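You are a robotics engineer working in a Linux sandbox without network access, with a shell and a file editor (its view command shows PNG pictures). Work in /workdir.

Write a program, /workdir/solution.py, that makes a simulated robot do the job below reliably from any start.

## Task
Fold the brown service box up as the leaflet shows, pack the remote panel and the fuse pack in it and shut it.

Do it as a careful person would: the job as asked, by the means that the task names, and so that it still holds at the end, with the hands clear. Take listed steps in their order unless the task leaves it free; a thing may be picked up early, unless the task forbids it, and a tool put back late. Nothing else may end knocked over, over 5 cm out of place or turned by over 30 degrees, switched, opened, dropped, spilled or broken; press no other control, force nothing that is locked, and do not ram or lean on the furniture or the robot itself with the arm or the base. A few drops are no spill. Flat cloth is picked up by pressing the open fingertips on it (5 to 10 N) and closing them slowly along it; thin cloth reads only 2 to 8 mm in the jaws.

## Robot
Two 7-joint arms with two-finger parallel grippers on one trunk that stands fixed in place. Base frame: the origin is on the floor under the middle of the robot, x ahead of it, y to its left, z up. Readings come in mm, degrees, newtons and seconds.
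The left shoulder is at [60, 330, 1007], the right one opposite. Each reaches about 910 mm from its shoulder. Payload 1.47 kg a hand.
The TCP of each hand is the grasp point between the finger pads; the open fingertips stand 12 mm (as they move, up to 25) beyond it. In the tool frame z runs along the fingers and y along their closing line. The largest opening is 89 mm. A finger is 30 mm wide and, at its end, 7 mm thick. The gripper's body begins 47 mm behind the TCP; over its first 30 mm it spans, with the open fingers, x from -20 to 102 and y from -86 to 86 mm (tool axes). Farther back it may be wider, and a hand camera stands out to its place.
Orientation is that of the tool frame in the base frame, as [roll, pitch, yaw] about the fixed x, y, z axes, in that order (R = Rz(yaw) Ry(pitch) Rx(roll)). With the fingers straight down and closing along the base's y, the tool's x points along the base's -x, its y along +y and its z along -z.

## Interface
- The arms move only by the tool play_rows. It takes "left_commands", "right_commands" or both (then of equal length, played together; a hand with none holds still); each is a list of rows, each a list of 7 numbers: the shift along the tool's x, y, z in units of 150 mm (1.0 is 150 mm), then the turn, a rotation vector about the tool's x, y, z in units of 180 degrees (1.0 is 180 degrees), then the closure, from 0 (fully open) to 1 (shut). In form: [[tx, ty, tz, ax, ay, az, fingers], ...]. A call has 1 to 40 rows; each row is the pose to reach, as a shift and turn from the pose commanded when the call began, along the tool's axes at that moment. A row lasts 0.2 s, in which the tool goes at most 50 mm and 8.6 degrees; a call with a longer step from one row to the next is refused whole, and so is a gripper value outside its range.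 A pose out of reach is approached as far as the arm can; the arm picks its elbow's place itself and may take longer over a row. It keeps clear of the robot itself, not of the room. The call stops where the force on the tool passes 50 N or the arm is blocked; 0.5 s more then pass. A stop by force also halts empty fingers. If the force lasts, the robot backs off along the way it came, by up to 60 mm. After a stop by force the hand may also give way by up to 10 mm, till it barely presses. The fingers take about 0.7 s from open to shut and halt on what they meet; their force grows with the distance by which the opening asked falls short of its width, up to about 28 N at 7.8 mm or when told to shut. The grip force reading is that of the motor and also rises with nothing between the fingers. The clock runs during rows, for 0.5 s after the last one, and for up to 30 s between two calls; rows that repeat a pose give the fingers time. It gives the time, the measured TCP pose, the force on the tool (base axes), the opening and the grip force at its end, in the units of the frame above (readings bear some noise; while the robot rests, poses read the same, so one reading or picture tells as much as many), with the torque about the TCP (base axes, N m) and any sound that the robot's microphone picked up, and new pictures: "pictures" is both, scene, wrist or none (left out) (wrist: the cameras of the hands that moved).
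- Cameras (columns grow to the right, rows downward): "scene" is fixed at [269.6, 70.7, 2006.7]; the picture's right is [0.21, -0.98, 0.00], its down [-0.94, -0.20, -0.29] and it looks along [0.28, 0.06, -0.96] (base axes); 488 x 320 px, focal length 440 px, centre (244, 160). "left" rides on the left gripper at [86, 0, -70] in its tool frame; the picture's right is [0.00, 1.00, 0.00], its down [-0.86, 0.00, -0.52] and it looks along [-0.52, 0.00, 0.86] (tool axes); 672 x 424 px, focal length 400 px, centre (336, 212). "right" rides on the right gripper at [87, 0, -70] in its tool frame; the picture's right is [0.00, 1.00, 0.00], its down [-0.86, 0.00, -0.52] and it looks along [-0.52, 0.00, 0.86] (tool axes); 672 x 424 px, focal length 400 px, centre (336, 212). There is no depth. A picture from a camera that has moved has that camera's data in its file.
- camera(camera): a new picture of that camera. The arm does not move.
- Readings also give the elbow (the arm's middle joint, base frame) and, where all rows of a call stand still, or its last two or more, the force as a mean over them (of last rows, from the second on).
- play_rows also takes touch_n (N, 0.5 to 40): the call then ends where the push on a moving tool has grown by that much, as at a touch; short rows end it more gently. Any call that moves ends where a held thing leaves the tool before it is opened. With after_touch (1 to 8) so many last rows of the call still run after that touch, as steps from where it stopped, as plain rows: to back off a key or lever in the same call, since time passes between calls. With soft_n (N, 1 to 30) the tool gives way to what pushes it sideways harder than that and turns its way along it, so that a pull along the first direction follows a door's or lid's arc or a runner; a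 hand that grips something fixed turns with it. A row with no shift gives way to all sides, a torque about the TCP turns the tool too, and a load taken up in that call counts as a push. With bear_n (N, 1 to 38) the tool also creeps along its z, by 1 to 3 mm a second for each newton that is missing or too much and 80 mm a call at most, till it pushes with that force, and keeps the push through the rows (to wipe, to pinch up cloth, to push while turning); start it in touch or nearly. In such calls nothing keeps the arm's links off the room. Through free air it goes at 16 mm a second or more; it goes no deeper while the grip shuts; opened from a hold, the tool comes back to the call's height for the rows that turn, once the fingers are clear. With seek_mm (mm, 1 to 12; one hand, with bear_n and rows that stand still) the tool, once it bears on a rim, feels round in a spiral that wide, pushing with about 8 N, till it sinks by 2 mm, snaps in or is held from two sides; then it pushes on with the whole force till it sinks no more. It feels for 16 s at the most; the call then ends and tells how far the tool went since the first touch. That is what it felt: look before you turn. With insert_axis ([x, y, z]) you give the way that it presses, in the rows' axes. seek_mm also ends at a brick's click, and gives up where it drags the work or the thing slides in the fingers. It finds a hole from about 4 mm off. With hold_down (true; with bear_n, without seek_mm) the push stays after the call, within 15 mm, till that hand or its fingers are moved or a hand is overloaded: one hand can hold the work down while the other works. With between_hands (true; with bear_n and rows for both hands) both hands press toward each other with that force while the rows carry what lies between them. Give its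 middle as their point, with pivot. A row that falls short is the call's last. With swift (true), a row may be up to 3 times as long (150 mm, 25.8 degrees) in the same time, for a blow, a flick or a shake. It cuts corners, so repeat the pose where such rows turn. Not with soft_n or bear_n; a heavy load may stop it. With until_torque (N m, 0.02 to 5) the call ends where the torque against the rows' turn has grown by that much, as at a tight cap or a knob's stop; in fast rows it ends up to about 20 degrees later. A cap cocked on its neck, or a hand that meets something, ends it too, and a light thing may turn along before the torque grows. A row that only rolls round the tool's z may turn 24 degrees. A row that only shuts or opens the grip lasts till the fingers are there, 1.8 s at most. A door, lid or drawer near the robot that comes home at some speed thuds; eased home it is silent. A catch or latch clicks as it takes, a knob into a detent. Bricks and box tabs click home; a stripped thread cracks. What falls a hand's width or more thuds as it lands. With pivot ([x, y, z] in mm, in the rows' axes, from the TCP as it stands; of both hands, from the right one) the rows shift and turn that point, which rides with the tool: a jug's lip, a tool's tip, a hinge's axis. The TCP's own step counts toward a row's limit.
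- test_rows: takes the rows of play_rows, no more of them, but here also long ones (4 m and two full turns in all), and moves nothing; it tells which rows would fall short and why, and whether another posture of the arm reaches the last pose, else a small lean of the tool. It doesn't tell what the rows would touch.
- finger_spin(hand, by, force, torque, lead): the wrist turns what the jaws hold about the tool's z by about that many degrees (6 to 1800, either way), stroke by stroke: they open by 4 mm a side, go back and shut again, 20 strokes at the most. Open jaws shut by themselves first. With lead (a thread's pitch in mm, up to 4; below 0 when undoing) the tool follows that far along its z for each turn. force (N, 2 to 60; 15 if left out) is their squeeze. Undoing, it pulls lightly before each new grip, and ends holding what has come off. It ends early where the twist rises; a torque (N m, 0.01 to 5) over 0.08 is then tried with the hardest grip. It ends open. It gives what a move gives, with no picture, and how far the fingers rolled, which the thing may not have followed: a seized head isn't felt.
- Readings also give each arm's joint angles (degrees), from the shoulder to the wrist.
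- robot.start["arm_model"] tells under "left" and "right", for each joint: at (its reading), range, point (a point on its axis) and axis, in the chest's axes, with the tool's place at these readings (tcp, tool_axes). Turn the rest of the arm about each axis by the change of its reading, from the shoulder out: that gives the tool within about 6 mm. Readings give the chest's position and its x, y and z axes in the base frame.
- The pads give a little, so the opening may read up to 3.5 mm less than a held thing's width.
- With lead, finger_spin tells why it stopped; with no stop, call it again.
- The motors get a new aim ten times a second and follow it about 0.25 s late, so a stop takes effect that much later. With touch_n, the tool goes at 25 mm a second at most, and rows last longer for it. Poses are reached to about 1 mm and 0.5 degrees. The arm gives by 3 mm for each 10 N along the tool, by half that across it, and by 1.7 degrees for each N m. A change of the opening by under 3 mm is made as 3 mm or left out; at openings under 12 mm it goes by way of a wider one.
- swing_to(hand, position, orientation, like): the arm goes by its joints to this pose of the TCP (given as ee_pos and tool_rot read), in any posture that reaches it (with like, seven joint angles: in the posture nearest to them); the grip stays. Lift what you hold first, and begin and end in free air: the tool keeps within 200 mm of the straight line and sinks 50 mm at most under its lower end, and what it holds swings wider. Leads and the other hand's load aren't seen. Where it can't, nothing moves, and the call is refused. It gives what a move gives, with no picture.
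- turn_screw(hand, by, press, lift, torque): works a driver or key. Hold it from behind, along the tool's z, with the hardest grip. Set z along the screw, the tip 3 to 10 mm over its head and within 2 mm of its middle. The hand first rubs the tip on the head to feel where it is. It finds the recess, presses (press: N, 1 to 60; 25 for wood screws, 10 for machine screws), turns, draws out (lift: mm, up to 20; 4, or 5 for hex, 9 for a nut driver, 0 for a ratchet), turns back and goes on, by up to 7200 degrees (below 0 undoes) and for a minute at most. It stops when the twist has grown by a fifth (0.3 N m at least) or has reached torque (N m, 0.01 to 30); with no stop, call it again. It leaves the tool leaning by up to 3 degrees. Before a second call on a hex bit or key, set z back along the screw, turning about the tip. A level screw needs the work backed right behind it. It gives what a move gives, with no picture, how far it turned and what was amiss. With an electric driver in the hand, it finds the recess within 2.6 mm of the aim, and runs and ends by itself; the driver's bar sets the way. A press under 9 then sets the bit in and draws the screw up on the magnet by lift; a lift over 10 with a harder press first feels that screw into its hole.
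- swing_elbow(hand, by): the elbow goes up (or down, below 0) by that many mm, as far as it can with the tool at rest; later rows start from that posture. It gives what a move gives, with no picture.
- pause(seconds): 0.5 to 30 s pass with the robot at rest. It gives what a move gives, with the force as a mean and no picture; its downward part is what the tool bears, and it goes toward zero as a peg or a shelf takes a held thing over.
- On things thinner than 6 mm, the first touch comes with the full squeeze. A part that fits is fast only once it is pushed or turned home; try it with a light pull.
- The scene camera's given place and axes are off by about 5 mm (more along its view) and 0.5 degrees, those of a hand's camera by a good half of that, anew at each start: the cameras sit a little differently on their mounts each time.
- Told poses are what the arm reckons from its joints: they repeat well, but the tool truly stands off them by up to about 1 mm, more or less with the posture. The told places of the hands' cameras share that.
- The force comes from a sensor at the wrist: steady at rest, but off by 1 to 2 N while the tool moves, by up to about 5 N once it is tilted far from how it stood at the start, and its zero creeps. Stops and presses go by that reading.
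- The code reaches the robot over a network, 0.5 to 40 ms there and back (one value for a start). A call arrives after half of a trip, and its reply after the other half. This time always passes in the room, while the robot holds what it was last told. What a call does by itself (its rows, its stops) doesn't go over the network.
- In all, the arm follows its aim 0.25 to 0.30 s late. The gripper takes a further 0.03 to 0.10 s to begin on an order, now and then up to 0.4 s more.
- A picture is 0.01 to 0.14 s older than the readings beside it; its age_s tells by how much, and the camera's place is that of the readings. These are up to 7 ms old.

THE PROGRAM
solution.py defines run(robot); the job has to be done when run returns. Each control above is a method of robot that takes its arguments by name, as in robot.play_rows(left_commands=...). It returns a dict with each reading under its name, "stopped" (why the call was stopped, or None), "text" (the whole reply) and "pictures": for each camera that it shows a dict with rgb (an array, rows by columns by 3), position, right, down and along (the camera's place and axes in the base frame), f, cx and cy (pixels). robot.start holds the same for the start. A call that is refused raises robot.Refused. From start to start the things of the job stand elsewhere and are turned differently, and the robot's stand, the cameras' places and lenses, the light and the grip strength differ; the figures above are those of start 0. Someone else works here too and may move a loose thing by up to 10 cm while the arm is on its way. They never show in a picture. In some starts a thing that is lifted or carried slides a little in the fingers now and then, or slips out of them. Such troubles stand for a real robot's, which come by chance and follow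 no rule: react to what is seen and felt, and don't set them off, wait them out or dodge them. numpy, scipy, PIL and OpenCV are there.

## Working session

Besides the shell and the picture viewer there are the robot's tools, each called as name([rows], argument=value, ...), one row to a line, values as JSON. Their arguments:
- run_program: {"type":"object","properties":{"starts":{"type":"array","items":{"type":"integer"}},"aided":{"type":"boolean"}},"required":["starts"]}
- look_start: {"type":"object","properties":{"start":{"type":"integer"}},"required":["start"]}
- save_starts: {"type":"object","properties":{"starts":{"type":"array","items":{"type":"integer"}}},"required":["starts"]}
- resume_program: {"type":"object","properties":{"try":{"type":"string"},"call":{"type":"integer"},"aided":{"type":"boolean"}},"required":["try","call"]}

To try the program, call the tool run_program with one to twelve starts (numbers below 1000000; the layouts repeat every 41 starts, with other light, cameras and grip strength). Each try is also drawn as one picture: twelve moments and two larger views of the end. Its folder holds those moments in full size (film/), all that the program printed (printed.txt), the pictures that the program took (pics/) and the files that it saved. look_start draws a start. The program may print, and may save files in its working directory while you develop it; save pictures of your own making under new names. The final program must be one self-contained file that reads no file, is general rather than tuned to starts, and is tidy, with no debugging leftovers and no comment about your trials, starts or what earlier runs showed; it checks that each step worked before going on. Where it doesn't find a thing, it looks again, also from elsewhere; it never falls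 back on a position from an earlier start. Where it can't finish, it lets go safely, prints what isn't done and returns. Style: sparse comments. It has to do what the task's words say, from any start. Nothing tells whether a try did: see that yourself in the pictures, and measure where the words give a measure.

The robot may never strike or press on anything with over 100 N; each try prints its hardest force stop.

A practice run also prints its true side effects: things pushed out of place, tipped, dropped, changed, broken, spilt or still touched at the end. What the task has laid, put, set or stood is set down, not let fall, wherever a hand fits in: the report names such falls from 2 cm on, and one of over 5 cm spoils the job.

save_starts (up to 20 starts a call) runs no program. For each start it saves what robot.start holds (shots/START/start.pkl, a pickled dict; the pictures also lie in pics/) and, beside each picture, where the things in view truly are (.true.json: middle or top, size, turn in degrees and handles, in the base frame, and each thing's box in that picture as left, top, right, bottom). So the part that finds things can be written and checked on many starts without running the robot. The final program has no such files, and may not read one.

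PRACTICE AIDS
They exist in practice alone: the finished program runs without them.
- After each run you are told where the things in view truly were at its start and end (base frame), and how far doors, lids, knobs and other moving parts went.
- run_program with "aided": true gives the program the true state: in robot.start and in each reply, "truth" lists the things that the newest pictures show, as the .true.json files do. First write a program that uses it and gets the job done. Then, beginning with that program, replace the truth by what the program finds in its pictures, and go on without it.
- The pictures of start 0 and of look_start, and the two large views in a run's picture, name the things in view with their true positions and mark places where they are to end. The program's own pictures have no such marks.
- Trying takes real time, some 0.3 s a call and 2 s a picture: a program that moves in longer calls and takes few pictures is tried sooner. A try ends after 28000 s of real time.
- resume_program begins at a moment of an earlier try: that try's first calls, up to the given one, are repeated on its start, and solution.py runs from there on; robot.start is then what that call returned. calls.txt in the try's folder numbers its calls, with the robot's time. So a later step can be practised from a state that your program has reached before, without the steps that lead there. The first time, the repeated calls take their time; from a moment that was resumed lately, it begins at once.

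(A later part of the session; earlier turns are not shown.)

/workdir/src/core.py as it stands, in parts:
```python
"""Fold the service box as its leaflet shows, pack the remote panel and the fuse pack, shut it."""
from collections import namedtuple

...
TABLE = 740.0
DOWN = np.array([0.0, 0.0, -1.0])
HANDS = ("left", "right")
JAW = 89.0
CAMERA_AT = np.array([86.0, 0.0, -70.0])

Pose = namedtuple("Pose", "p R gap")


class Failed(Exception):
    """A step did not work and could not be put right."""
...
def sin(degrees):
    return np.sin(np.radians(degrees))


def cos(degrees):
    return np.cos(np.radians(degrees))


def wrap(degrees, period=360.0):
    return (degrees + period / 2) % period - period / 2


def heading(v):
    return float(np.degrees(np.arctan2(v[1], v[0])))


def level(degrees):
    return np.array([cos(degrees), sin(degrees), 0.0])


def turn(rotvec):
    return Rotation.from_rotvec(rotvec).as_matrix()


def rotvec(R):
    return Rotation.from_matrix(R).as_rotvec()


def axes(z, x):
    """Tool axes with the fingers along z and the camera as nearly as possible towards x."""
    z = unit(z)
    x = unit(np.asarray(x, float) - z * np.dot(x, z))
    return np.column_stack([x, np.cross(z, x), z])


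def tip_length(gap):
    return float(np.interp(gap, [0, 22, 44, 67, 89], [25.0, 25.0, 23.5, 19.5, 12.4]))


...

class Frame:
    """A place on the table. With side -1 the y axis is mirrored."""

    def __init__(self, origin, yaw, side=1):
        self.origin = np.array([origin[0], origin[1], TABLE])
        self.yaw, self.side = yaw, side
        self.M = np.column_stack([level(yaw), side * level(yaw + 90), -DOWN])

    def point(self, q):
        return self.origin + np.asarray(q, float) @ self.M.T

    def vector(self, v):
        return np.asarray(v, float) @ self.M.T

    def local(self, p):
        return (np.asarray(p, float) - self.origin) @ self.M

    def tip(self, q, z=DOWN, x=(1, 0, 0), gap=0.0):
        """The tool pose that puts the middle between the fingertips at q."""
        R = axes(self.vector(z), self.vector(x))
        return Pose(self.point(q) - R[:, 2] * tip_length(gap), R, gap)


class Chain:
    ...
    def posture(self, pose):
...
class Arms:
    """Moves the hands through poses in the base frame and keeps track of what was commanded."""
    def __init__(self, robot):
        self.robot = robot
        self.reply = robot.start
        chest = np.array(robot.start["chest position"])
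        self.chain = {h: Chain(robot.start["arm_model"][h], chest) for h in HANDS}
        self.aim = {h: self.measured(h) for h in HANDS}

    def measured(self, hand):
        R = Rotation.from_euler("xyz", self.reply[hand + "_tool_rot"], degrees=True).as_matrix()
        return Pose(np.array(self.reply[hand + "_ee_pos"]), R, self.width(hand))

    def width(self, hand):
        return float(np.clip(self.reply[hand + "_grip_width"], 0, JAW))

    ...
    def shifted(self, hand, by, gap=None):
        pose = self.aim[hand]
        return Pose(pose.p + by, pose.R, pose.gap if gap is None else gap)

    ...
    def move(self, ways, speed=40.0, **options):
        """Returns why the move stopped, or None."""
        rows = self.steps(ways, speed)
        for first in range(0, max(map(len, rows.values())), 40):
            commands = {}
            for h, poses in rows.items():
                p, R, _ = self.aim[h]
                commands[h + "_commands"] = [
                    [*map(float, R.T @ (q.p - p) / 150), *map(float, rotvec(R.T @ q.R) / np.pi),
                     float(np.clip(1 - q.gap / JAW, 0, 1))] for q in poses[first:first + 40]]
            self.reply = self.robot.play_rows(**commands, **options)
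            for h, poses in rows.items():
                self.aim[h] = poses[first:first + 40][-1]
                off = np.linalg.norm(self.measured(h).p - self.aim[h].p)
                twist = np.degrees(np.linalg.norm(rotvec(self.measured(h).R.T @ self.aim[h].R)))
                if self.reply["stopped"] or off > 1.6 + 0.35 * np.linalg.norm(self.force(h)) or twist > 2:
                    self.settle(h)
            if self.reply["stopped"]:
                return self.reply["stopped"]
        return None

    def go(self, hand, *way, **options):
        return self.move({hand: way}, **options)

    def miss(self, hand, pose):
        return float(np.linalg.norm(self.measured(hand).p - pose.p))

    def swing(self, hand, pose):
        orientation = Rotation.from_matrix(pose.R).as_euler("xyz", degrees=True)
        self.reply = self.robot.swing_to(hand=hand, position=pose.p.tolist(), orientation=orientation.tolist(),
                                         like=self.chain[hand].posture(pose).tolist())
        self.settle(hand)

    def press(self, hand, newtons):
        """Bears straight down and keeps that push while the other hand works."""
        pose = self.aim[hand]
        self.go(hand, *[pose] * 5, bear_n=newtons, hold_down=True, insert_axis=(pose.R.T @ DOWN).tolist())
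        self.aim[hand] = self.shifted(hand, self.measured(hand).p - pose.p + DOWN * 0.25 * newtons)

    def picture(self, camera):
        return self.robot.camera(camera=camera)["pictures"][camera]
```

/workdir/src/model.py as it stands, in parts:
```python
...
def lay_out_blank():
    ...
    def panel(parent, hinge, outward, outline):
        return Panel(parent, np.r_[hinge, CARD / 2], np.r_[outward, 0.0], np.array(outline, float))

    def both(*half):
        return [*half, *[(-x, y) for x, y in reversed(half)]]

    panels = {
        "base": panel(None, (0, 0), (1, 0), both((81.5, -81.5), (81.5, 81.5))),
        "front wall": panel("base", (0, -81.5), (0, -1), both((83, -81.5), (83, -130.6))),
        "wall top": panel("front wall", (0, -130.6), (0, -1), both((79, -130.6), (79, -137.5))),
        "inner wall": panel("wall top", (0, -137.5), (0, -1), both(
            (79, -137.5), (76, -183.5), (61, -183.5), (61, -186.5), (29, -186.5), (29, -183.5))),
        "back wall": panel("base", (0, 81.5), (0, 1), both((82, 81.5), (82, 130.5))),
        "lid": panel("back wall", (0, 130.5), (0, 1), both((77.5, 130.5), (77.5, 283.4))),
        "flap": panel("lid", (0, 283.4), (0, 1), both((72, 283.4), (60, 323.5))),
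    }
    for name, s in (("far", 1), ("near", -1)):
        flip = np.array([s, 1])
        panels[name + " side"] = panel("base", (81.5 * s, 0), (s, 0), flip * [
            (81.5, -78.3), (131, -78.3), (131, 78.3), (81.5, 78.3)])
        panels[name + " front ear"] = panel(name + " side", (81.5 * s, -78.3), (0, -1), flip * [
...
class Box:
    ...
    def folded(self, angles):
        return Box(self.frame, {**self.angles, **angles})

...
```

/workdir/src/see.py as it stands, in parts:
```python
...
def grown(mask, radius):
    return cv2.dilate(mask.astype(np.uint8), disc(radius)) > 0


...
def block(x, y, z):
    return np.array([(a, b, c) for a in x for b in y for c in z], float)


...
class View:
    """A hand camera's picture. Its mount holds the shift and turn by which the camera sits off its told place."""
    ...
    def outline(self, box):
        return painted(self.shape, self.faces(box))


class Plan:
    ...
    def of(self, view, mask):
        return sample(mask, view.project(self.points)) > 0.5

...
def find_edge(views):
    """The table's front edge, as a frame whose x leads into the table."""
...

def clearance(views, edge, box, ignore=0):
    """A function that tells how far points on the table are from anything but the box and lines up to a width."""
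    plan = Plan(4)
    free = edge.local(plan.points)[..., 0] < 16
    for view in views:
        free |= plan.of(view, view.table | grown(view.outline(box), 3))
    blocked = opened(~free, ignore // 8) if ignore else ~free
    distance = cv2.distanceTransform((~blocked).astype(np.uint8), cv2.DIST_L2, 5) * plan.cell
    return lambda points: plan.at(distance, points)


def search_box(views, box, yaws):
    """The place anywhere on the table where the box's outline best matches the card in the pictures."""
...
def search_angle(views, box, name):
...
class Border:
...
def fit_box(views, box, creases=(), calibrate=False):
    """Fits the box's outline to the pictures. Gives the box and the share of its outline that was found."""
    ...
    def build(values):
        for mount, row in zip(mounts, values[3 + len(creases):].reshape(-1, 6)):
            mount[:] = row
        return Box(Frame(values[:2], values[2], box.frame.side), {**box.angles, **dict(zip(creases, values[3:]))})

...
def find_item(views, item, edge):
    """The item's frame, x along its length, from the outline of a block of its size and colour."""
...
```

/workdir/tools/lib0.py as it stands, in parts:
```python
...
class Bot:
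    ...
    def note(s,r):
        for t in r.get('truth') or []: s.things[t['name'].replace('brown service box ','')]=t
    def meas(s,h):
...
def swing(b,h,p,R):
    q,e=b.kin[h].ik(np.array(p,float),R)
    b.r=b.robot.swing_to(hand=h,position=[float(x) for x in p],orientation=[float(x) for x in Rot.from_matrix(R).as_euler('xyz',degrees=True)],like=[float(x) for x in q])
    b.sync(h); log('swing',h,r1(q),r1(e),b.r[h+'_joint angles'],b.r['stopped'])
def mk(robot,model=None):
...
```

```bash
cd /workdir && python3 - <<'E'
s=open('src/core.py').read()
s=s.replace('''def wrap(degrees''','''def tan(degrees):
    return np.tan(np.radians(degrees))


def wrap(degrees''')
s=s.replace('''class Frame:
''','''def looking(place, target, spin):
    """The tool pose whose camera looks from a place at a target, with the top of its picture at a heading."""
    up, _, along = axes(np.subtract(target, place), level(spin)).T
    R = axes(sin(CAMERA_TILT) * up + cos(CAMERA_TILT) * along, up)
    return Pose(place - R @ CAMERA_AT, R, JAW)


class Frame:
''')
s=s.replace("CAMERA_AT = np.array([86.0, 0.0, -70.0])\n","CAMERA_AT = np.array([86.0, 0.0, -70.0])\nCAMERA_TILT = 31.0\nWRIST = 246.0\nWRIST_REACH = 700.0\n")
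s=s.replace("DOWN = np.array([0.0, 0.0, -1.0])\n","UP = np.array([0.0, 0.0, 1.0])\nDOWN = -UP\n").replace("-DOWN]","UP]")
s=s.replace('''    def tip(self, q''','''    def moved(self, shift, angle=0.0, about=(0, 0, 0)):
        """This frame, turned about one of its own points and then shifted in base axes."""
        turned = Frame((0, 0), self.yaw + angle, self.side)
        return Frame(self.point(about) + shift - turned.vector(about), turned.yaw, self.side)

    def tip(self, q''')
s=s.replace('''    def miss(self''','''    def reaches(self, hand, pose):
        return np.linalg.norm(pose.p - WRIST * pose.R[:, 2] - self.chain[hand].shoulder) < WRIST_REACH

    def outward(self, hand, point):
        return level(heading(point - self.chain[hand].shoulder))

    def miss(self''')
s=s.replace('''def looking(''','''def lifted(pose, height):
    return pose._replace(p=pose.p + UP * height)


def looking(''')
open('src/core.py','w').write(s)
E
cat > src/job.py <<'E'
OVERHANG_AT = 45.0

Shove = namedtuple("Shove", "spot push gap frames")


class Bench:
    """What is known of the table, the box and the items, and the looks that keep it current."""

    def __init__(self, robot):
        self.arms = Arms(robot)
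        self.mounts = {hand: np.zeros(6) for hand in HANDS}
        self.edge = None
        self.box = None
        self.items = {}

    @property
    def lid_hand(self):
        return "left" if self.box.frame.side > 0 else "right"

    @property
    def front_hand(self):
        return "right" if self.box.frame.side > 0 else "left"

    def own_end(self, hand):
        return 1 if hand == self.lid_hand else -1

    def views(self, poses):
        self.arms.move({hand: [pose, pose] for hand, pose in poses.items()})
        hands = {hand: self.arms.measured(hand) for hand in HANDS}
        return [View(hand, self.arms.picture(hand), hands, self.mounts[hand]) for hand in poses]

    def overhead(self, x, y, height=520.0, spin=0.0):
        return looking(np.array([x, y, TABLE + height]), (x, y, TABLE), spin)

    def rest(self, *hands):
        self.arms.move({hand: [self.overhead(520, 520 if hand == "left" else -520, 460)] for hand in hands})

    def survey(self):
        self.arms.move({hand: [self.arms.shifted(hand, UP * 60)] for hand in HANDS})
        for hand, y in zip(HANDS, (330, -230)):
            self.arms.swing(hand, self.overhead(520, y))
        views = []
        for x in (520, 450, 620):
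            views += self.views({"left": self.overhead(x, 330), "right": self.overhead(x, -230)})
            self.edge = find_edge(views)
            if self.edge:
                break
        else:
            raise Failed("the table's edge was not found")
        self.box = search_box(views, Box(Frame((550, 250), 0)), range(0, 360, 5))
        frame = self.box.frame
        if abs(wrap(frame.yaw - self.edge.yaw)) > 90:
            self.box = Box(Frame(frame.origin, wrap(frame.yaw + 180), -1))

    def locate(self, views, creases=()):
        """Updates the box from new views, searching the table if it has been moved. Tells whether it was found."""
        box, share = fit_box(views, self.box, creases)
        if share < 0.75:
            moved = search_box(views, self.box, self.box.frame.yaw + np.arange(-45, 46, 5))
            moved = search_box(views, moved, moved.frame.yaw + np.arange(-6, 7, 3))
            box, share = max((box, share), fit_box(views, moved, creases), key=lambda fit: fit[1])
        if share > 0.55:
            self.box = box
        return share > 0.55

    def look_down(self):
        for shift, height in ((0, 520), (120, 580), (-120, 580)):
            x, y, _ = self.box.frame.point(BALANCE)
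            views = self.views({"left": self.overhead(max(x + 10, 460), y + shift, height)})
            if self.locate(views):
                return views
        raise Failed("the box was not found")

    def look(self, *unsure):
        """Looks at the box from both ends. The angles of the creases named are searched for afresh."""
        for shift in (0, 50, -50):
            frame, poses = self.box.frame, {}
            for hand, y, aim in ((self.front_hand, -170, -10), (self.lid_hand, 300, 130)):
                spin = heading(frame.vector((0, aim - y, 0)))
                poses[hand] = looking(frame.point((shift, y, 380)), frame.point((0, aim, 0)), spin)
            views = self.views(poses)
            for name in unsure:
                self.box = search_angle(views, self.box, name)
            if self.locate(views, [name for name, angle in self.box.angles.items() if angle or name in unsure]):
                return views
        raise Failed("the box was not found in the shape expected")

    def calibrate(self):
        """Sees the flat blank with each wrist at three turns, which tells how the cameras sit on their mounts."""
        x, y, _ = self.box.frame.point(BALANCE)
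        views = []
        for hand, side in zip(HANDS, (1, -1)):
            for spin in (60, -10, -90):
                place = np.array([x + 40, y + 40 * side, TABLE + 420])
                views += self.views({hand: looking(place, (x, y, TABLE), spin * side)})
            self.rest(hand)
        self.box, _ = fit_box(views, self.box, calibrate=True)
        self.edge = find_edge(views) or self.edge


class Shifter:
    """Pushes the flat blank by its edges until it overhangs the table, so that fingers can get under it."""

    def __init__(self, bench):
        self.bench, self.arms = bench, bench.arms

    def goal(self):
        frame, edge = self.bench.box.frame, self.bench.edge
        along = min(edge.local(frame.origin)[1], 20 if frame.side > 0 else 140)
        return Frame(edge.point((OVERHANG_AT, along, 0)), edge.yaw, frame.side)

    def errors(self):
        frame, goal = self.bench.box.frame, self.goal()
        depth, along, _ = goal.local(frame.point(BALANCE)) - BALANCE
        return depth, along, wrap(goal.yaw - frame.yaw)

    def options(self):
        frame, goal = self.bench.box.frame, self.goal()
        depth, along, twist = self.errors()
        shares = np.linspace(0, 1, 7)

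        def turning(edge, angle):
            x, y = (118, 235) if edge * angle * frame.side > 0 else (129, -98)
            centre = BALANCE - (0, GYRATION ** 2 / (y - BALANCE[1]), 0)
            return Shove((edge * x, y, 0), (-edge, 0, 0), 0, [frame.moved(0, t * angle, centre) for t in shares])

        def straight(shift, angle):
            return [frame.moved(t * shift, min(2 * t, 1) * angle, BALANCE) for t in shares]

        def across(shift, angle):
            edge = -np.sign(shift @ frame.M[:, 0])
            return Shove((edge * 130, BALANCE[1] - 6, 0), (-edge, edge * 0.021, 0), JAW, straight(shift, angle))

        def lengthwise(shift, angle):
            end = -np.sign(shift @ frame.M[:, 1])
            return Shove((0, 323.5 if end > 0 else -186.5, 0), (0, -end, 0), 76, straight(shift, angle))

        if abs(twist) > 7:
            options = [turning(edge, np.clip(twist, -most, most)) for most in (30, 12) for edge in (1, -1)]
        elif abs(along) > 30:
            options = [across(goal.vector((30 - depth, 0, 0)), twist)] * int(depth > 70)
            options.append(lengthwise(goal.vector((max(15 - depth, 0), -along, 0)), twist))
        else:
            spare = 12 if depth < 2 * abs(twist) else 0
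            options = [across(goal.vector((spare - depth, 0, 0)), twist)]
        return options + [lengthwise(frame.vector((0, -70 * frame.side, 0)), 0),
                          across(frame.vector((-35, 0, 0)), 0), across(frame.vector((35, 0, 0)), 0)]

    def poses(self, shove):
        """The hand's way, beginning a little short of the card."""
        spot, push, first = np.array(shove.spot), np.array(shove.push), shove.frames[0]
        outward = first.vector(push) @ self.arms.outward("left", first.point(spot))
        lean = 20 if outward < -0.5 else 4
        fingers, camera = DOWN * cos(lean) - push * sin(lean), push if outward > 0.5 else -push
        stations = [(first, 23)] + [(frame, 14.5) for frame in shove.frames]
        return [frame.tip(spot - push * back + UP * (12 * sin(lean) - 0.7), fingers, camera, shove.gap)
                for frame, back in stations]

    def is_safe(self, shove, room):
        poses = self.poses(shove)
        first = poses[0]
        tips = [first.p + first.R @ (0, side * (first.gap / 2 + 4), tip_length(first.gap)) for side in (1, -1)]
        corners = np.pad(np.vstack([panel.outline for panel in PANELS.values()]), ((0, 0), (0, 1)))
        gaps = [room(frame.point(corners)).min() for frame in shove.frames]
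        depths = [self.bench.edge.local(frame.point(BALANCE))[0] for frame in shove.frames]
        return (room(tips).min() > 22 and min(gaps) > min(gaps[0] - 3, 10) and depths[-1] > (40 if shove.gap else 60)
                and all(self.arms.reaches("left", pose) for pose in poses))

    def shove(self, shove):
        first, *way = self.poses(shove)
        self.arms.go("left", lifted(first, 290), lifted(first, 35))
        self.arms.go("left", first, touch_n=5)
        if self.arms.miss("left", first) < 2.5:
            self.arms.go("left", first, *way, speed=12)
        back = -shove.frames[-1].vector(shove.push) * 5
        self.arms.go("left", self.arms.shifted("left", back + UP * 3), self.arms.shifted("left", back + UP * 290))

    def to_edge(self, tolerance):
        for _ in range(16):
            views = self.bench.look_down()
            depth, along, twist = self.errors()
            if abs(depth) < tolerance and abs(along) <= 30 and abs(twist) < tolerance / 3:
                return self.bench.rest("left")
            room = clearance(views, self.bench.edge, self.bench.box, ignore=24)
            shove = next((option for option in self.options() if self.is_safe(option, room)), None)
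            if not shove:
                break
            self.shove(shove)
        raise Failed("the flat box could not be brought to the table's edge")


class Folder:
    """Folds the creases. Card springs back by about half, so each is bent well past its right angle."""

    FINGERTIP = np.vstack([block((-14, 14), (-7, 7), (-0.5,)), block((-7, 7), (-14, 14), (-9.5,))])

    def __init__(self, bench):
        self.bench, self.arms = bench, bench.arms

    def slant(self, hand, lean, tilt):
        """Tool axes in the box's frame: the hand leans to its own end and tilts away from the robot."""
        end = self.bench.own_end(hand)
        return axes((-tan(tilt), -end * tan(lean), -1), (0, -end, 0))

    def finger(self, hand, point, push=DOWN, lean=40, tilt=0):
        """The pose in which the shut fingertips touch a surface at a point, pushing along its normal."""
        R, push = self.slant(hand, lean, tilt), np.asarray(push, float)
        corners = self.FINGERTIP @ R.T
        weights = np.exp(corners @ push / 2)
        touch = weights @ corners / weights.sum()
        touch += push * ((corners - touch) @ push).max()
        return self.bench.box.frame.tip(point - touch, R[:, 2], R[:, 0])

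    def hold(self, hand, x, y, newtons=16, lean=40):
        spot = self.finger(hand, (x, y, CARD + 1), lean=lean)
        self.arms.go(hand, lifted(spot, 70), lifted(spot, 20), lifted(spot, 8), spot)
        self.arms.press(hand, newtons)

    def let_go(self, *hands):
        self.arms.move({h: [self.arms.shifted(h, UP * z) for z in (8, 20, 90)] for h in hands})

    def expect(self, angles):
        self.bench.box = self.bench.box.folded(angles)
        self.bench.look(*angles)

    def side(self, name, s):
        hand, holder = self.bench.front_hand, self.bench.lid_hand
        R, gap = self.slant(hand, 45, 28 * s), 50

        def pad(out, up):
            middle = np.array([s * (81.5 + out), -38, up + 8]) - R[:, 1] * np.sign(R[0, 1]) * s * gap / 2
            return self.bench.box.frame.tip(middle, R[:, 2], R[:, 0], gap)

        if s > 0:
            rock = [self.finger(holder, (-115, 50, z)) for z in (70, 10, 3, -1, -5, -10)]
            self.arms.move({holder: rock, hand: [pad(68, 70), pad(68, 20), pad(68, 6)]})
            self.arms.go(hand, pad(40, 6), speed=10)
            self.arms.go(holder, *rock[::-1])
            self.hold(holder, 20, 35)
        else:
            self.hold(holder, -20, 35)
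            self.arms.go(hand, pad(68, 70), pad(68, 10), pad(68, -12), pad(44, -12))
        arc = [pad(40 * cos(a), 1.4 + 40 * sin(a)) for a in range(12, 133, 10)]
        self.arms.go(hand, *arc, *arc[::-1][:6], pad(12, 100), speed=15)
        self.let_go(holder)
        self.expect({name + " side": 67})

    def ears(self, hand, holder, where):
        end = self.bench.own_end(hand)
        self.hold(holder, 0, -112 * end, 10)
        R = self.slant(hand, 10, 0)
        way = [(124, 116, 90), (124, 116, 32), (90, 116, 32), (62, 110, 32), (50, 80, 32), (62, 56, 32),
               (88, 53, 32), (88, 53, 32), (62, 56, 32), (50, 90, 36), (50, 96, 90)]
        for s in (1, -1):
            first, *poses = [self.bench.box.frame.tip((s * x, end * y, z), R[:, 2], R[:, 0]) for x, y, z in way]
            self.arms.go(hand, first)
            self.arms.go(hand, *poses, speed=12)
        self.let_go(holder)
        self.bench.box = self.bench.box.folded({f"{name} {where} ear": 85 for name in ("far", "near")})
        self.bench.look()

    def front_wall(self):
        hand, holder, frame = self.bench.front_hand, self.bench.lid_hand, self.bench.box.frame

        def jaws(x, y, z, lean, gap=50):
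            """The tip of the pad that is nearer to the lid stands at x, y, z."""
            middle = np.array([x, y - gap / 2 * cos(lean), z - gap / 2 * sin(lean)])
            return frame.tip(middle, (0, sin(lean), -cos(lean)), (1, 0, 0), gap)

        self.hold(holder, -10, 15, 12, lean=35)
        self.arms.go(hand, jaws(-72, -212, 90, 30), jaws(-72, -212, -30, 30))
        rise = [jaws(np.interp(a, [25, 70], [-72, 0]), -81.5 - 90 * cos(a) - 7 * sin(a), 88 * sin(a),
                     np.interp(a, [40, 90], [30, 20])) for a in range(-20, 91, 10)]
        roll = [jaws(0, y, z, lean) for y, z, lean in ((-72, 86, 18), (-56, 76, 14), (-48, 62, 10), (-47, 46, 6))]
        self.arms.go(hand, *rise, *roll, jaws(0, -50, 36, 3, 42), jaws(0, -54, 28, 0, 34), speed=10)
        self.arms.go(hand, jaws(0, -62, 24, 0, 30), jaws(0, -64, 20, 0, 22), jaws(0, -68, 16, 0, 20), speed=5)
        self.arms.go(hand, *[jaws(0, -78.2, 16, 0, 0)] * 5)
        self.arms.go(hand, *[jaws(0, -63, 16, 0, 30)] * 3, jaws(0, -63, 120, 0, 30), speed=20)
        self.let_go(holder)
        self.bench.box = self.bench.box.folded({"front wall": 90, "wall top": 90, "inner wall": 90,
                                                "far side": 88, "near side": 88})
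        self.bench.look()


class Packer:
    """Carries the items with the right hand, low over the table."""

    def __init__(self, bench):
        self.bench, self.arms = bench, bench.arms

    def scan(self, *items):
        """Looks over the table to the right of the box until it has seen the items."""
        bench, views = self.bench, []
        for depth, along in ((200, -230), (200, -480), (300, -60), (80, -60), (330, -350)):
            x, y, _ = bench.edge.point((depth, along, 0))
            views += bench.views({"right": bench.overhead(min(x, 760), y)})
            places = {item: find_item(views, item, bench.edge) for item in items}
            if all(places.values()) and len(views) > 1:
                bench.items.update(places)
                return views
        raise Failed("not found on the table: " + ", ".join(item.name for item in items if not places[item]))

    def grasp(self, item):
        """The least slanted grip across the item that the arm reaches."""
        frame = self.bench.items[item]
        outward = self.arms.outward("right", frame.origin)
        for skew, lean in product((0, 15, -15, 30, -30), (15, 28, 40)):
            ahead = level(frame.yaw + skew)
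            ahead *= np.sign(ahead @ outward)
            gap = JAW if skew else item.size[1] + 26
            pose = Frame(frame.origin, 0).tip(UP * (5 + 12 * sin(lean)), DOWN + ahead * tan(lean), ahead, gap)
            if self.arms.reaches("right", pose):
                return pose
        raise Failed(f"the {item.name} is out of reach")

    def holds(self, item):
        return abs(self.arms.width("right") - item.size[1] - 2) < 8

    def pick(self, item):
        for _ in range(6):
            before, grip = self.bench.items[item], self.grasp(item)
            back = level(heading(grip.R[:, 0])) * -50
            hover = Pose(grip.p + back + UP * 120, grip.R, JAW)
            now = find_item(self.bench.views({"right": hover}), item, self.bench.edge)
            if not now:
                self.scan(item)
                continue
            self.bench.items[item] = now
            if np.linalg.norm(now.origin - before.origin) > 25:
                continue
            grip = self.grasp(item)
            self.arms.go("right", lifted(grip, 70), lifted(grip, 26))
            if not self.arms.go("right", grip, touch_n=5):
                shut = grip._replace(gap=item.size[1] - 7)
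                self.arms.go("right", *[shut] * 4, lifted(shut, 12), speed=10)
                if self.holds(item):
                    return shut
            self.arms.go("right", self.arms.shifted("right", 0, grip.gap), lifted(grip, 90))
        raise Failed(f"the {item.name} could not be picked up")

    def carried(self, item, grip, point, spin):
        """The tool pose that holds the item's underside at a point with the camera at a heading."""
        R = turn(UP * np.radians(spin - heading(grip.R[:, 0])))
        return Pose(point + R @ (grip.p - self.bench.items[item].origin), R @ grip.R, grip.gap)

    def set_down(self, item, pose):
        self.arms.go("right", lifted(pose, -4), touch_n=4)
        ajar = self.arms.shifted("right", UP, self.arms.width("right") + 11)
        self.arms.go("right", *[ajar] * 4, lifted(ajar, 30), lifted(ajar, 130))

    def parking(self, item, views, limit):
        bench = self.bench
        room = clearance(views, bench.edge, bench.box)
        spots = [bench.edge.point((depth, along, 0)) for depth in range(90, 260, 20)
                 for along in np.arange(limit - 20, limit - 300, -20)]
        spots = [p for p in spots if room(p)[0] > 85 and np.linalg.norm(p - self.arms.chain["right"].shoulder) < 720]
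        if not spots:
            raise Failed(f"there is no room to put the {item.name} aside")
        return min(spots, key=lambda p: np.linalg.norm(p - bench.items[item].origin))

    def make_room(self, place):
        """Puts aside the items that lie where the box is to be folded."""
        bench = self.bench
        limit = min(bench.edge.local(place.point([(0, -187, 0), (0, 324, 0)]))[:, 1]) - 130
        for _ in range(8):
            views = self.scan(*ITEMS)
            along = {item: bench.edge.local(frame.origin)[1] for item, frame in bench.items.items()}
            item = min((item for item in ITEMS if along[item] > limit), key=along.get, default=None)
            if not item:
                return bench.rest("right")
            spot = self.parking(item, views, limit)
            grip = self.pick(item)
            down = self.carried(item, grip, spot, heading(self.arms.outward("right", spot)))
            self.arms.go("right", lifted(grip, 32), lifted(down, 32), lifted(down, 8), speed=25)
            if self.holds(item):
                self.set_down(item, down)
        raise Failed("the items could not be put aside")


def plan_steps(bench):
    shifter, folder, packer = Shifter(bench), Folder(bench), Packer(bench)
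    return [
        ("find the box", bench.survey),
        ("make room", lambda: packer.make_room(shifter.goal())),
        ("bring the box to the edge", lambda: shifter.to_edge(9)),
        ("measure the cameras", bench.calibrate),
        ("square the box to the edge", lambda: shifter.to_edge(6)),
        ("raise the far side", lambda: folder.side("far", 1)),
        ("raise the near side", lambda: folder.side("near", -1)),
        ("fold the front ears", lambda: folder.ears(bench.front_hand, bench.lid_hand, "front")),
        ("fold the back ears", lambda: folder.ears(bench.lid_hand, bench.front_hand, "back")),
        ("roll the front wall", folder.front_wall),
    ]


def run(robot):
    steps = plan_steps(Bench(robot))
    for _, step in steps:
        step()
E
cat > src/dev.py <<'E'


import json, pickle, traceback, sys
LOG = open("log.txt", "w")
def log(*a):
    print(*a, file=LOG); LOG.flush()
def r0(v, n=0): return " ".join(f"{x:.{n}f}" for x in np.ravel(v))
SHORT = {"front wall": "fw", "wall top": "wt", "inner wall": "iw", "back wall": "bw", "lid": "lid", "flap": "flap", "far side": "Fs", "near side": "Ns",
         "far front ear": "Ffe", "near front ear": "Nfe", "far back ear": "Fbe", "near back ear": "Nbe", "far wing": "Fw", "near wing": "Nw"}
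class Spy:
    def __init__(s, robot):
        s.r = robot; s.n = STATE["n"] if STATE else 0; s.start = dict(robot.start); s.bench = None; s.truth = {}; s.shown = {}
        if STATE: s.start.update(arm_model=STATE["arm_model"], **{"chest position": STATE["chest"]})
        s.note(s.start)
    def note(s, rep):
        for t in rep.get("truth") or []: s.truth[t["name"].replace("brown service box ", "")] = t
    def angles(s):
        side = s.bench.box.frame.side if s.bench.box else 1
        out = {}
        for k, t in s.truth.items():
            if "now" in t:
                k = k.replace("right", "far" if side > 0 else "near").replace("left", "near" if side > 0 else "far").replace("lid ", "")
                if k in SHORT: out[k] = t["now"]
        return out
    def __getattr__(s, name):
        def call(**kw):
            rep = getattr(s.r, name)(**kw); s.n += 1; s.note(rep)
            if name == "camera": return rep
            f = sys._getframe(1)
            while f.f_code.co_name in ("move", "go", "press", "swing"): f = f.f_back
            line = f"{s.n} {f.f_code.co_name}"
            for h in HANDS:
                if h + "_commands" in kw or kw.get("hand") == h:
                    R = Rotation.from_euler("xyz", rep[h + "_tool_rot"], degrees=True).as_matrix(); w = rep[h + "_grip_width"]
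                    p = np.array(rep[h + "_ee_pos"]) + R[:, 2] * tip_length(w)
                    line += f" {h[0]}({r0(s.bench.box.frame.local(p) if s.bench.box else p)}) g{w:.0f}"
                    if np.linalg.norm(rep[h + "_force"]) > 2.5: line += f" F({r0(rep[h + '_force'])})"
                    q = rep[h + "_joint angles"]
                    if abs(q[2]) > 50 or abs(q[4]) > 120 or abs(q[6]) > 155: line += f" q({r0(q)})"
            for k, v in s.angles().items():
                if abs(v - s.shown.get(k, 0)) > 1.5: line += f" {SHORT[k]}={v:.0f}"; s.shown[k] = v
            b = s.truth.get("brown service box")
            if b and abs(b["tilt"] - s.shown.get("tilt", 0)) >= 2: line += f" tilt={b['tilt']}"; s.shown["tilt"] = b["tilt"]
            extra = [l for l in rep["text"].split("\n") if not any(l.startswith(k) for k in ("time_s", "left_", "right_", "chest", "truth")) and l.strip()]
            extra = " | ".join(extra)
            if f.f_code.co_name != "views" or "q(" in line or "short" in extra or rep["stopped"]: log(line, extra[:170])
            return rep
        return call
def fr(f): return f and [f.origin.tolist(), float(f.yaw), f.side]
def dump(spy, b):
    return dict(n=spy.n, arm_model=spy.start["arm_model"], chest=spy.start["chest position"], edge=fr(b.edge), box=b.box and [fr(b.box.frame), {k: float(v) for k, v in b.box.angles.items()}],
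                items={k.name: fr(v) for k, v in b.items.items()}, mounts={h: m.tolist() for h, m in b.mounts.items()})
def run(robot):
    spy = Spy(robot); b = spy.bench = Bench(spy); spy.Refused = robot.Refused
    if STATE:
        b.edge = Frame(*STATE["edge"]); b.box = Box(Frame(*STATE["box"][0]), STATE["box"][1])
        b.items = {i: Frame(*STATE["items"][i.name]) for i in ITEMS if i.name in STATE["items"]}
        for h in HANDS: b.mounts[h][:] = STATE["mounts"][h]
    views0, locate0, looks = b.views, b.locate, []
    def views(poses):
        out = views0(poses)
        for i, v in enumerate(out): v.n = spy.n - len(out) + i + 1
        looks.append(dict(n=[(v.hand, v.n) for v in out], hands={h: tuple(b.arms.measured(h)) for h in HANDS}, state=dump(spy, b), truth=dict(spy.truth), angles=spy.angles()))
        return out
    def locate(vs, creases=()):
        ok = locate0(vs, creases); t = spy.truth.get("brown service box"); f = b.box.frame
        line = f"  LOOK {vs[0].n} {ok} q={fit_box(vs, b.box, creases)[1]:.2f} at {r0(f.origin[:2], 1)} {wrap(f.yaw):.1f}"
        if t: line += f" err {r0((f.origin - t['centre'])[:2], 1)} {wrap(f.yaw - t['yaw'], 180):.1f}"
        log(line, " ".join(f"{SHORT[c]}={b.box.angles[c]:.0f}" + (f"/{spy.angles().get(c, -99):.0f}" if t else "") for c in creases))
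        return ok
    b.views, b.locate = views, locate
    try:
        for i, (name, step) in list(enumerate(plan_steps(b)))[FIRST:LAST + 1]:
            json.dump(dump(spy, b), open(f"state{i}.json", "w"), default=lambda a: a.tolist()); log(f"== {i} {name} (call {spy.n})")
            step()
        json.dump(dump(spy, b), open(f"state{i + 1}.json", "w"), default=lambda a: a.tolist()); log(f"== {i + 1} END (call {spy.n})")
    except Exception as e:
        log(traceback.format_exc()[-500:]); print("FAILED", name, e)
    pickle.dump(looks, open("looks.pkl", "wb"))
E
cat > tools/build.py <<'E'
import sys,json,glob
# build.py final | dev LAST | dev LAST RUNPREFIX FIRST
src="\n\n".join(open(f'/workdir/src/{f}.py').read() for f in('core','model','see','job'))
if sys.argv[1]!='final':
    state,first=None,0
    if len(sys.argv)>3:
        d=glob.glob(f'/workdir/runs/{sys.argv[3]}*')[0]; first=int(sys.argv[4]); state=json.load(open(f'{d}/state{first}.json')); print('resume',d.split('/')[-1],state['n'])
    src+=open('/workdir/src/dev.py').read()+f"\nSTATE={state!r}\nFIRST={first}\nLAST={sys.argv[2]}\n"
open('/workdir/solution.py','w').write(src); compile(src,'s','exec')
E
python3 tools/build.py dev 9
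```

```text
(no output)
```

run_program(starts=[22], aided=true)

```text
start 22: the program ran to its end; ended at 13 s after 10 calls; force stops 0; side effects: none; picture: runs/016_start22/film.png
truly, at the start (base frame, mm): brown service box middle [565.0, 222.0, 741.0], turned 12.0 degrees; remote panel middle [534.0, -176.0, 751.0], turned -175.0 degrees; brown service box inside top [565.0, 223.0, 743.0], turned 12.0 degrees; fuse pack middle [735.0, -196.0, 752.0], turned 164.0 degrees; brown service box left side middle [461.0, 199.0, 741.0], turned to -0.0 degrees (shut 90.0, open 0.0); brown service box left back ear middle [439.0, 302.0, 741.0], turned to 0.0 degrees (shut 90.0, open 0.0); brown service box left front ear middle [485.0, 94.0, 741.0], turned to -0.0 degrees (shut 90.0, open 0.0); brown service box back wall middle [542.0, 325.0, 741.0], turned to -0.0 degrees (shut 90.0, open 0.0); brown service box front wall middle [588.0, 118.0, 741.0], turned to -0.0 degrees (shut 90.0, open 0.0); brown service box left lid wing middle [426.0, 406.0, 741.0], turned to 0.0 degrees (shut 90.0, open 0.0); brown service box wall top middle [594.0, 91.0, 741.0], turned to -0.0 degrees (shut 90.0, open 0.0); brown service box inner wall middle [600.0, 64.0, 741.0], turned to 0.0 degrees (shut 90.0, open 0.0); brown service box lid middle [520.0, 424.0, 741.0], turned to 0.0 degrees (shut 90.0, open 0.0); brown service box right side middle [669.0, 245.0, 741.0], turned to -0.0 degrees (shut 90.0, open 0.0); brown service box right back ear middle [646.0, 348.0, 741.0], turned to 0.0 degrees (shut 90.0, open 0.0); brown service box right front ear middle [692.0, 140.0, 741.0], turned to -0.0 degrees (shut 90.0, open 0.0)
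truly, at the end (base frame, mm): brown service box middle [565.0, 222.0, 741.0], turned 12.0 degrees; remote panel middle [534.0, -176.0, 751.0], turned -175.0 degrees; brown service box inside top [565.0, 223.0, 743.0], turned 12.0 degrees; fuse pack middle [735.0, -196.0, 752.0], turned 164.0 degrees; brown service box left back ear middle [439.0, 302.0, 741.0], turned to 0.0 degrees (shut 90.0, open 0.0); brown service box back wall middle [542.0, 325.0, 741.0], turned to -0.0 degrees (shut 90.0, open 0.0); brown service box left lid wing middle [426.0, 406.0, 741.0], turned to 0.0 degrees (shut 90.0, open 0.0); brown service box lid middle [520.0, 424.0, 741.0], turned to 0.0 degrees (shut 90.0, open 0.0); brown service box left side middle [461.0, 199.0, 741.0], turned to -0.0 degrees (shut 90.0, open 0.0); brown service box right back ear middle [646.0, 348.0, 741.0], turned to 0.0 degrees (shut 90.0, open 0.0)
truly, parts that move: brown service box left side turns from 90 (shut) to 0 (open) degrees: -0 at the start, -0 to -0 on the way, -0 at the end; brown service box left back ear turns from 90 (shut) to 0 (open) degrees: 0 at the start, 0 to 0 on the way, 0 at the end; brown service box left front ear turns from 90 (shut) to 0 (open) degrees: -0 at the start, -0 to -0 on the way, -0 at the end; brown service box back wall turns from 90 (shut) to 0 (open) degrees: -0 at the start, -0 to -0 on the way, -0 at the end; brown service box front wall turns from 90 (shut) to 0 (open) degrees: -0 at the start, -0 to -0 on the way, -0 at the end; brown service box left lid wing turns from 90 (shut) to 0 (open) degrees: 0 at the start, 0 to 0 on the way, 0 at the end; brown service box wall top turns from 90 (shut) to 0 (open) degrees: -0 at the start, -0 to -0 on the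 way, -0 at the end; brown service box inner wall turns from 90 (shut) to 0 (open) degrees: 0 at the start, 0 to 0 on the way, 0 at the end
FAILED make room name 'product' is not defined
```

```bash
cd /workdir && cut -c1-230 $(tools/last)/log.txt | head -120
```

```text
== 0 find the box (call 0)
1 survey l(412 209 1122) g89 r(378 -571 1117) g89 left joints allow a turn about the tool's z of: [80.0, -340.0] | right joints allow a turn about the tool's z of: [30.0, -360.0]
2 survey l(489 330 1145) g89 
3 survey r(489 -229 1145) g89 
== 1 make room (call 6)
.make_room(shifter.goal())),
                          ~~~~~~~~~~~~~~~~^^^^^^^^^^^^^^^^
  File "solution.py", line 981, in make_room
    grip = self.pick(item)
  File "solution.py", line 930, in pick
    before, grip = self.bench.items[item], self.grasp(item)
                                           ~~~~~~~~~~^^^^^^
  File "solution.py", line 916, in grasp
    for skew, lean in product((0, 15, -15, 30, -30), (15, 28, 40)):
                      ^^^^^^^
NameError: name 'product' is not defined
```

```bash
cd /workdir && sed -i 's/^from collections import namedtuple/from collections import namedtuple\nfrom itertools import product/' src/core.py && sed -i 's/"chest", "truth"))/"chest", "truth", "left joints", "right joints"))/' src/dev.py && cat > tools/dry.py <<'E'
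import sys
for _f in ('core','model','see','job'): exec(compile(open(f'/workdir/src/{_f}.py').read(),f'/workdir/src/{_f}.py','exec'))
import pickle,collections
from scipy.spatial import cKDTree
def cloud(p):
    h,t=p.gap/2,tip_length(p.gap); g=lambda x,y,z:block(*[np.linspace(a,b,max(2,int(abs(b-a)/14))) for a,b in(x,y,z)])
    c=[g((-13,13),(s*h,s*(h+7)),(t-41,t-.5)) for s in(1,-1)]+[g((-14,14),(s*h,s*(h+48)),(t-72,t-55)) for s in(1,-1)]+[g((-20,20),(-60,60),(-150,-47)),g((64,102),(-21,21),(-100,-59)),g((-60,40),(-35,35),(-140,-100))]
    return p.p+np.vstack(c)@p.R.T
class Fake:
    class Refused(Exception): pass
    def __init__(s):
        s.start=pickle.load(open('/workdir/shots/0/start.pkl','rb')); s.r=dict(s.start,stopped=None,text='click'); s.n=0; s.w=collections.defaultdict(lambda:[0,999,999]); s.t=0
        s.p={h:Pose(np.array(s.r[h+'_ee_pos']),Rotation.from_euler('xyz',s.r[h+'_tool_rot'],degrees=True).as_matrix(),89) for h in HANDS}
    def out(s):
        for h,p in s.p.items(): s.r.update({h+'_ee_pos':p.p,h+'_tool_rot':Rotation.from_matrix(p.R).as_euler('xyz',degrees=True),h+'_grip_width':p.gap})
        s.n+=1; return dict(s.r)
    def swing_to(s,hand,position,orientation,like): s.p[hand]=Pose(np.array(position),Rotation.from_euler('xyz',orientation,degrees=True).as_matrix(),s.p[hand].gap); return s.out()
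    def pause(s,seconds): return s.out()
    def play_rows(s,**k):
        p0=dict(s.p); rows={h:k[h+'_commands'] for h in HANDS if h+'_commands' in k}
        for i in range(len(list(rows.values())[0])):
            w=s.w[s.step]; s.t+=.2
            for h in rows:
                r=np.array(rows[h][i]); q=Pose(p0[h].p+p0[h].R@r[:3]*150,p0[h].R@turn(r[3:6]*np.pi),89*(1-r[6]))
                assert np.linalg.norm(q.p-s.p[h].p)<=50 and np.degrees(np.linalg.norm(rotvec(q.R.T@s.p[h].R)))<=8.6,'step'
                s.p[h]=q; w[0]=max(w[0],np.linalg.norm(q.p-WRIST*q.R[:,2]-b.arms.chain[h].shoulder))
            c=[cloud(p) for p in s.p.values()]; w[1]=min(w[1],cKDTree(c[0]).query(c[1])[0].min()); c=np.vstack(c); c=c[c[:,0]>EX]
            if len(c): w[2]=min(w[2],c[:,2].min()-740)
        return s.out()
for EX,yaw in ((490,4),(325,183)):
    f=Fake(); b=Bench(f); W={ITEMS[0]:Frame((EX+100,-100),20),ITEMS[1]:Frame((EX+230,-150),-40)}
    b.views=lambda poses,b=b:(b.arms.move({h:[p] for h,p in poses.items()}),[None]*len(poses))[1]
    find_edge=lambda v:Frame((EX,0),0); search_box=lambda *a:Box(Frame((EX+150,300),yaw)); fit_box=lambda v,box,*a,**k:(box,1); search_angle=lambda v,box,*a:box
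    find_item=lambda v,i,*a:W[i]; clearance=lambda *a,**k:(lambda p:np.full(len(np.reshape(p,(-1,3))),99.))
    if 'S0' not in dir(): S0,D0=Shifter.shove,Packer.set_down
    def sh(s,x): S0(s,x); b.box=Box(x.frames[-1],b.box.angles)
    def sd(s,i,p): r=D0(s,i,p); W[i]=Frame(p.p+p.R[:,2]*23,heading(p.R[:,0])); return r
    Shifter.shove,Packer.set_down,Packer.holds=sh,sd,lambda s,i:True
    try: exec(open('/workdir/tools/dry_extra.py').read())
    except FileNotFoundError: pass
    for i,(name,step) in enumerate(plan_steps(b)): f.step=i; step()
    print(EX,f.n,'calls',round(f.t),'s  step:reach/hands/table',' '.join(f'{k}:{w[0]:.0f}/{w[1]:.0f}/{w[2]:.0f}' for k,w in f.w.items()))
E
python3 tools/dry.py && python3 tools/build.py dev 9
```

```text
490 92 calls 184 s  step:reach/hands/table 0:553/375/412 1:651/345/-6 2:696/417/-1 3:727/236/290 4:542/417/352 5:713/29/3 6:529/29/4 7:634/52/4 8:623/52/4 9:561/6/4
325 92 calls 181 s  step:reach/hands/table 0:553/375/359 1:501/318/-6 2:559/416/-1 3:638/246/290 4:498/419/339 5:536/29/3 6:400/29/4 7:444/52/4 8:544/52/4 9:436/6/4
```

```bash
cd /workdir && python3 - <<'E'
s=open('src/job.py').read()
s=s.replace("place = np.array([x + 40, y + 40 * side, TABLE + 420])","place = np.array([min(x + 30, 520), y + 70 * side, TABLE + 400])")
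s=s.replace('''    def slant(self, hand, lean, tilt):''','''    def slant(self, hand, lean, tilt=0, camera=1):''').replace("(0, -end, 0))\n\n    def finger","(0, -end * camera, 0))\n\n    def finger")
s=s.replace("def finger(self, hand, point, push=DOWN, lean=40, tilt=0):","def finger(self, hand, point, push=DOWN, lean=40, **slant):").replace("self.slant(hand, lean, tilt), np","self.slant(hand, lean, **slant), np")
s=s.replace("newtons=16, lean=40):","newtons=16, **slant):").replace("CARD + 1), lean=lean)","CARD + 1), **slant)")
s=s.replace("self.hold(holder, -10, 15, 12, lean=35)","self.hold(holder, -15, 35, 14, lean=12, camera=-1)")
s=s.replace("self.arms.go(hand, lifted(spot, 70), lifted(spot, 20)","self.arms.go(hand, lifted(spot, 100), lifted(spot, 20)")
open('src/job.py','w').write(s)
E
python3 tools/dry.py && python3 tools/build.py dev 9
```

```text
490 92 calls 189 s  step:reach/hands/table 0:553/375/412 1:651/345/-6 2:696/417/-1 3:648/259/269 4:542/417/352 5:713/29/3 6:529/29/4 7:634/52/4 8:623/52/4 9:561/3/4
325 92 calls 187 s  step:reach/hands/table 0:553/375/359 1:501/318/-6 2:559/416/-1 3:596/277/268 4:498/419/339 5:536/29/3 6:401/29/4 7:444/52/4 8:544/52/4 9:501/3/4
```

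run_program(starts=[22], aided=true)

```text
start 22: the program ran to its end; ended at 95 s after 55 calls; force stops 0; side effects: none; picture: runs/017_start22/film.png
truly, at the start (base frame, mm): brown service box middle [565.0, 222.0, 741.0], turned 12.0 degrees; remote panel middle [534.0, -176.0, 751.0], turned -175.0 degrees; brown service box inside top [565.0, 223.0, 743.0], turned 12.0 degrees; fuse pack middle [735.0, -196.0, 752.0], turned 164.0 degrees; brown service box left side middle [461.0, 199.0, 741.0], turned to -0.0 degrees (shut 90.0, open 0.0); brown service box left back ear middle [439.0, 302.0, 741.0], turned to 0.0 degrees (shut 90.0, open 0.0); brown service box left front ear middle [485.0, 94.0, 741.0], turned to -0.0 degrees (shut 90.0, open 0.0); brown service box back wall middle [542.0, 325.0, 741.0], turned to -0.0 degrees (shut 90.0, open 0.0); brown service box front wall middle [588.0, 118.0, 741.0], turned to -0.0 degrees (shut 90.0, open 0.0); brown service box left lid wing middle [426.0, 406.0, 741.0], turned to 0.0 degrees (shut 90.0, open 0.0); brown service box wall top middle [594.0, 91.0, 741.0], turned to -0.0 degrees (shut 90.0, open 0.0); brown service box inner wall middle [600.0, 64.0, 741.0], turned to 0.0 degrees (shut 90.0, open 0.0); brown service box lid middle [520.0, 424.0, 741.0], turned to 0.0 degrees (shut 90.0, open 0.0); brown service box right side middle [669.0, 245.0, 741.0], turned to -0.0 degrees (shut 90.0, open 0.0); brown service box right back ear middle [646.0, 348.0, 741.0], turned to 0.0 degrees (shut 90.0, open 0.0); brown service box right front ear middle [692.0, 140.0, 741.0], turned to -0.0 degrees (shut 90.0, open 0.0)
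truly, at the end (base frame, mm): brown service box middle [634.0, 232.0, 742.0], turned 7.0 degrees; remote panel middle [559.0, -388.0, 751.0], turned 83.0 degrees; brown service box inside top [634.0, 233.0, 743.0], turned 7.0 degrees; fuse pack middle [716.0, -370.0, 752.0], turned 86.0 degrees; brown service box left back ear middle [516.0, 323.0, 742.0], turned to 0.0 degrees (shut 90.0, open 0.0); brown service box back wall middle [621.0, 337.0, 742.0], turned to -0.0 degrees (shut 90.0, open 0.0); brown service box left side middle [529.0, 218.0, 742.0], turned to -0.0 degrees (shut 90.0, open 0.0); brown service box left lid wing middle [512.0, 428.0, 742.0], turned to -0.0 degrees (shut 90.0, open 0.0); brown service box lid middle [608.0, 437.0, 742.0], turned to 0.0 degrees (shut 90.0, open 0.0)
truly, parts that move: brown service box left side turns from 90 (shut) to 0 (open) degrees: -0 at the start, -0 to -0 on the way, -0 at the end; brown service box left back ear turns from 90 (shut) to 0 (open) degrees: 0 at the start, 0 to 0 on the way, 0 at the end; brown service box left front ear turns from 90 (shut) to 0 (open) degrees: -0 at the start, -0 to -0 on the way, 0 at the end; brown service box back wall turns from 90 (shut) to 0 (open) degrees: -0 at the start, -0 to -0 on the way, -0 at the end; brown service box front wall turns from 90 (shut) to 0 (open) degrees: -0 at the start, -0 to -0 on the way, -0 at the end; brown service box left lid wing turns from 90 (shut) to 0 (open) degrees: 0 at the start, 0 to 0 on the way, -0 at the end; brown service box wall top turns from 90 (shut) to 0 (open) degrees: -0 at the start, -0 to -0 on the way, 0 at the end; brown service box inner wall turns from 90 (shut) to 0 (open) degrees: 0 at the start, 0 to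 0 on the way, 0 at the end
FAILED bring the box to the edge the flat box could not be brought to the table's edge
```

```bash
cd /workdir && cut -c1-200 $(tools/last)/log.txt | head -120
```

```text
== 0 find the box (call 0)
1 survey l(412 209 1122) g89 r(378 -571 1117) g89 
2 survey l(489 330 1145) g89 
3 survey r(489 -230 1145) g89 
== 1 make room (call 6)
13 pick r(51 -448 34) g72 
14 pick r(51 -449 8) g72 
15 pick r(51 -446 14) g45 
16 make_room r(-6 -615 10) g45 
17 set_down r(-6 -615 5) g45 stopped in row 1 (right hand): the force on the tool changed by as much as was asked; the commanded pose now lies on the row's line, as far along as the tool got
18 set_down r(-7 -615 137) g56 
25 pick r(-138 -381 34) g76 
26 pick r(-138 -381 9) g76 
27 pick r(-137 -380 15) g50 
28 make_room r(-164 -590 10) g50 
29 set_down r(-164 -591 4) g50 stopped in row 1 (right hand): the force on the tool changed by as much as was asked; the commanded pose now lies on the row's line, as far along as the tool got
30 set_down r(-164 -590 138) g61 q(74 8 -80 133 15 32 -11) 
31 views r(-59 -434 405) g89 q(109 23 -109 102 24 55 -3) 
33 views r(-101 -682 404) g89 q(98 0 -113 98 10 52 -19) 
35 rest r(-266 -700 344) g89 q(106 30 -145 128 43 58 -56) 
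== 2 bring the box to the edge (call 35)
  LOOK 37 True q=0.99 at 560.1 222.4 12.7 err -4.9 0.4 0.7 
38 shove l(-141 235 35) g0 
39 shove l(-141 235 -0) g0 
40 shove l(-96 250 0) g0 
41 shove l(-102 250 290) g0 
  LOOK 43 True q=1.00 at 569.4 224.6 7.5 err -5.6 0.6 0.5 
44 shove l(-153 56 34) g89 
45 shove l(-153 56 0) g89 
46 shove l(-109 55 0) g89 
47 shove l(-114 56 290) g89 
  LOOK 49 True q=0.91 at 598.2 228.7 7.4 err -5.8 0.7 0.4 
50 shove l(-154 55 35) g89 
51 shove l(-153 55 0) g89 
52 shove l(-108 56 -0) g89 
53 shove l(-114 55 290) g89 
  LOOK 55 True q=0.95 at 628.5 232.4 7.5 err -5.5 0.4 0.5 
Traceback (most recent call last):
  File "solution.py", line 1084, in run
    step()
    ~~~~^^
  File "solution.py", line 995, in <lambda>
    ("bring the box to the edge", lambda: shifter.to_edge(9)),
                                          ~~~~~~~~~~~~~~~^^^
  File "solution.py", line 799, in to_edge
    raise Failed("the flat box could not be brought to the table's edge")
<run_path>.Failed: the flat box could not be brought to the table's edge
```

```bash
cd /workdir && python3 - <<'E'
s=open('src/see.py').read()
s=s.replace('''    free = edge.local(plan.points)[..., 0] < 16
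    for view in views:
        free |= plan.of(view, view.table | grown(view.outline(box), 3))
''','''    free = ~np.any([plan.of(view, view.seen) for view in views], axis=0) & assume_unseen
    free |= edge.local(plan.points)[..., 0] < 16
    for view in views:
        free |= plan.of(view, view.table | grown(view.outline(box), 3))
''').replace("def clearance(views, edge, box, ignore=0):","def clearance(views, edge, box, ignore=0, assume_unseen=False):")
open('src/see.py','w').write(s)
s=open('src/job.py').read()
s=s.replace("ignore=24)","ignore=24, assume_unseen=True)")
s=s.replace('''        hands = {hand: self.arms.measured(hand) for hand in HANDS}
''','''        for hand in poses:
            self.arms.straighten(hand)
        hands = {hand: self.arms.measured(hand) for hand in HANDS}
''')
open('src/job.py','w').write(s)
s=open('src/core.py').read()
s=s.replace('''    def press(self''','''    def straighten(self, hand):
        """In free air, brings an arm whose joints have wandered back to its easy posture."""
        if np.abs(self.chain[hand].posture(self.aim[hand]) - self.reply[hand + "_joint angles"]).max() > 40:
            self.swing(hand, self.aim[hand])

    def press(self''')
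open('src/core.py','w').write(s)
s=open('tools/dry.py').read()
s=s.replace("w[1]=min(w[1],cKDTree(c[0]).query(c[1])[0].min());","d=cKDTree(c[0]).query(c[1])[0].min(); d<min(15,w[1]) and EX>400 and print('close',s.step,round(d),[np.round(b.box.frame.local(p.p)).tolist() for p in s.p.values()]); w[1]=min(w[1],d);")
open('tools/dry.py','w').write(s)
E
python3 tools/dry.py; python3 tools/build.py dev 9 017 2
```

```text
close 9 13 [[-15.0, 28.0, 31.0], [0.0, -86.0, 92.0]]
close 9 10 [[-15.0, 28.0, 31.0], [0.0, -81.0, 86.0]]
close 9 3 [[-15.0, 28.0, 31.0], [0.0, -77.0, 80.0]]
490 92 calls 189 s  step:reach/hands/table 0:553/375/412 1:651/345/-6 2:696/417/-1 3:648/259/269 4:542/417/352 5:713/29/3 6:529/29/4 7:634/52/4 8:623/52/4 9:561/3/4
325 92 calls 187 s  step:reach/hands/table 0:553/375/359 1:501/318/-6 2:559/416/-1 3:596/277/268 4:498/419/339 5:536/29/3 6:401/29/4 7:444/52/4 8:544/52/4 9:501/3/4
resume 017_start22 35
```

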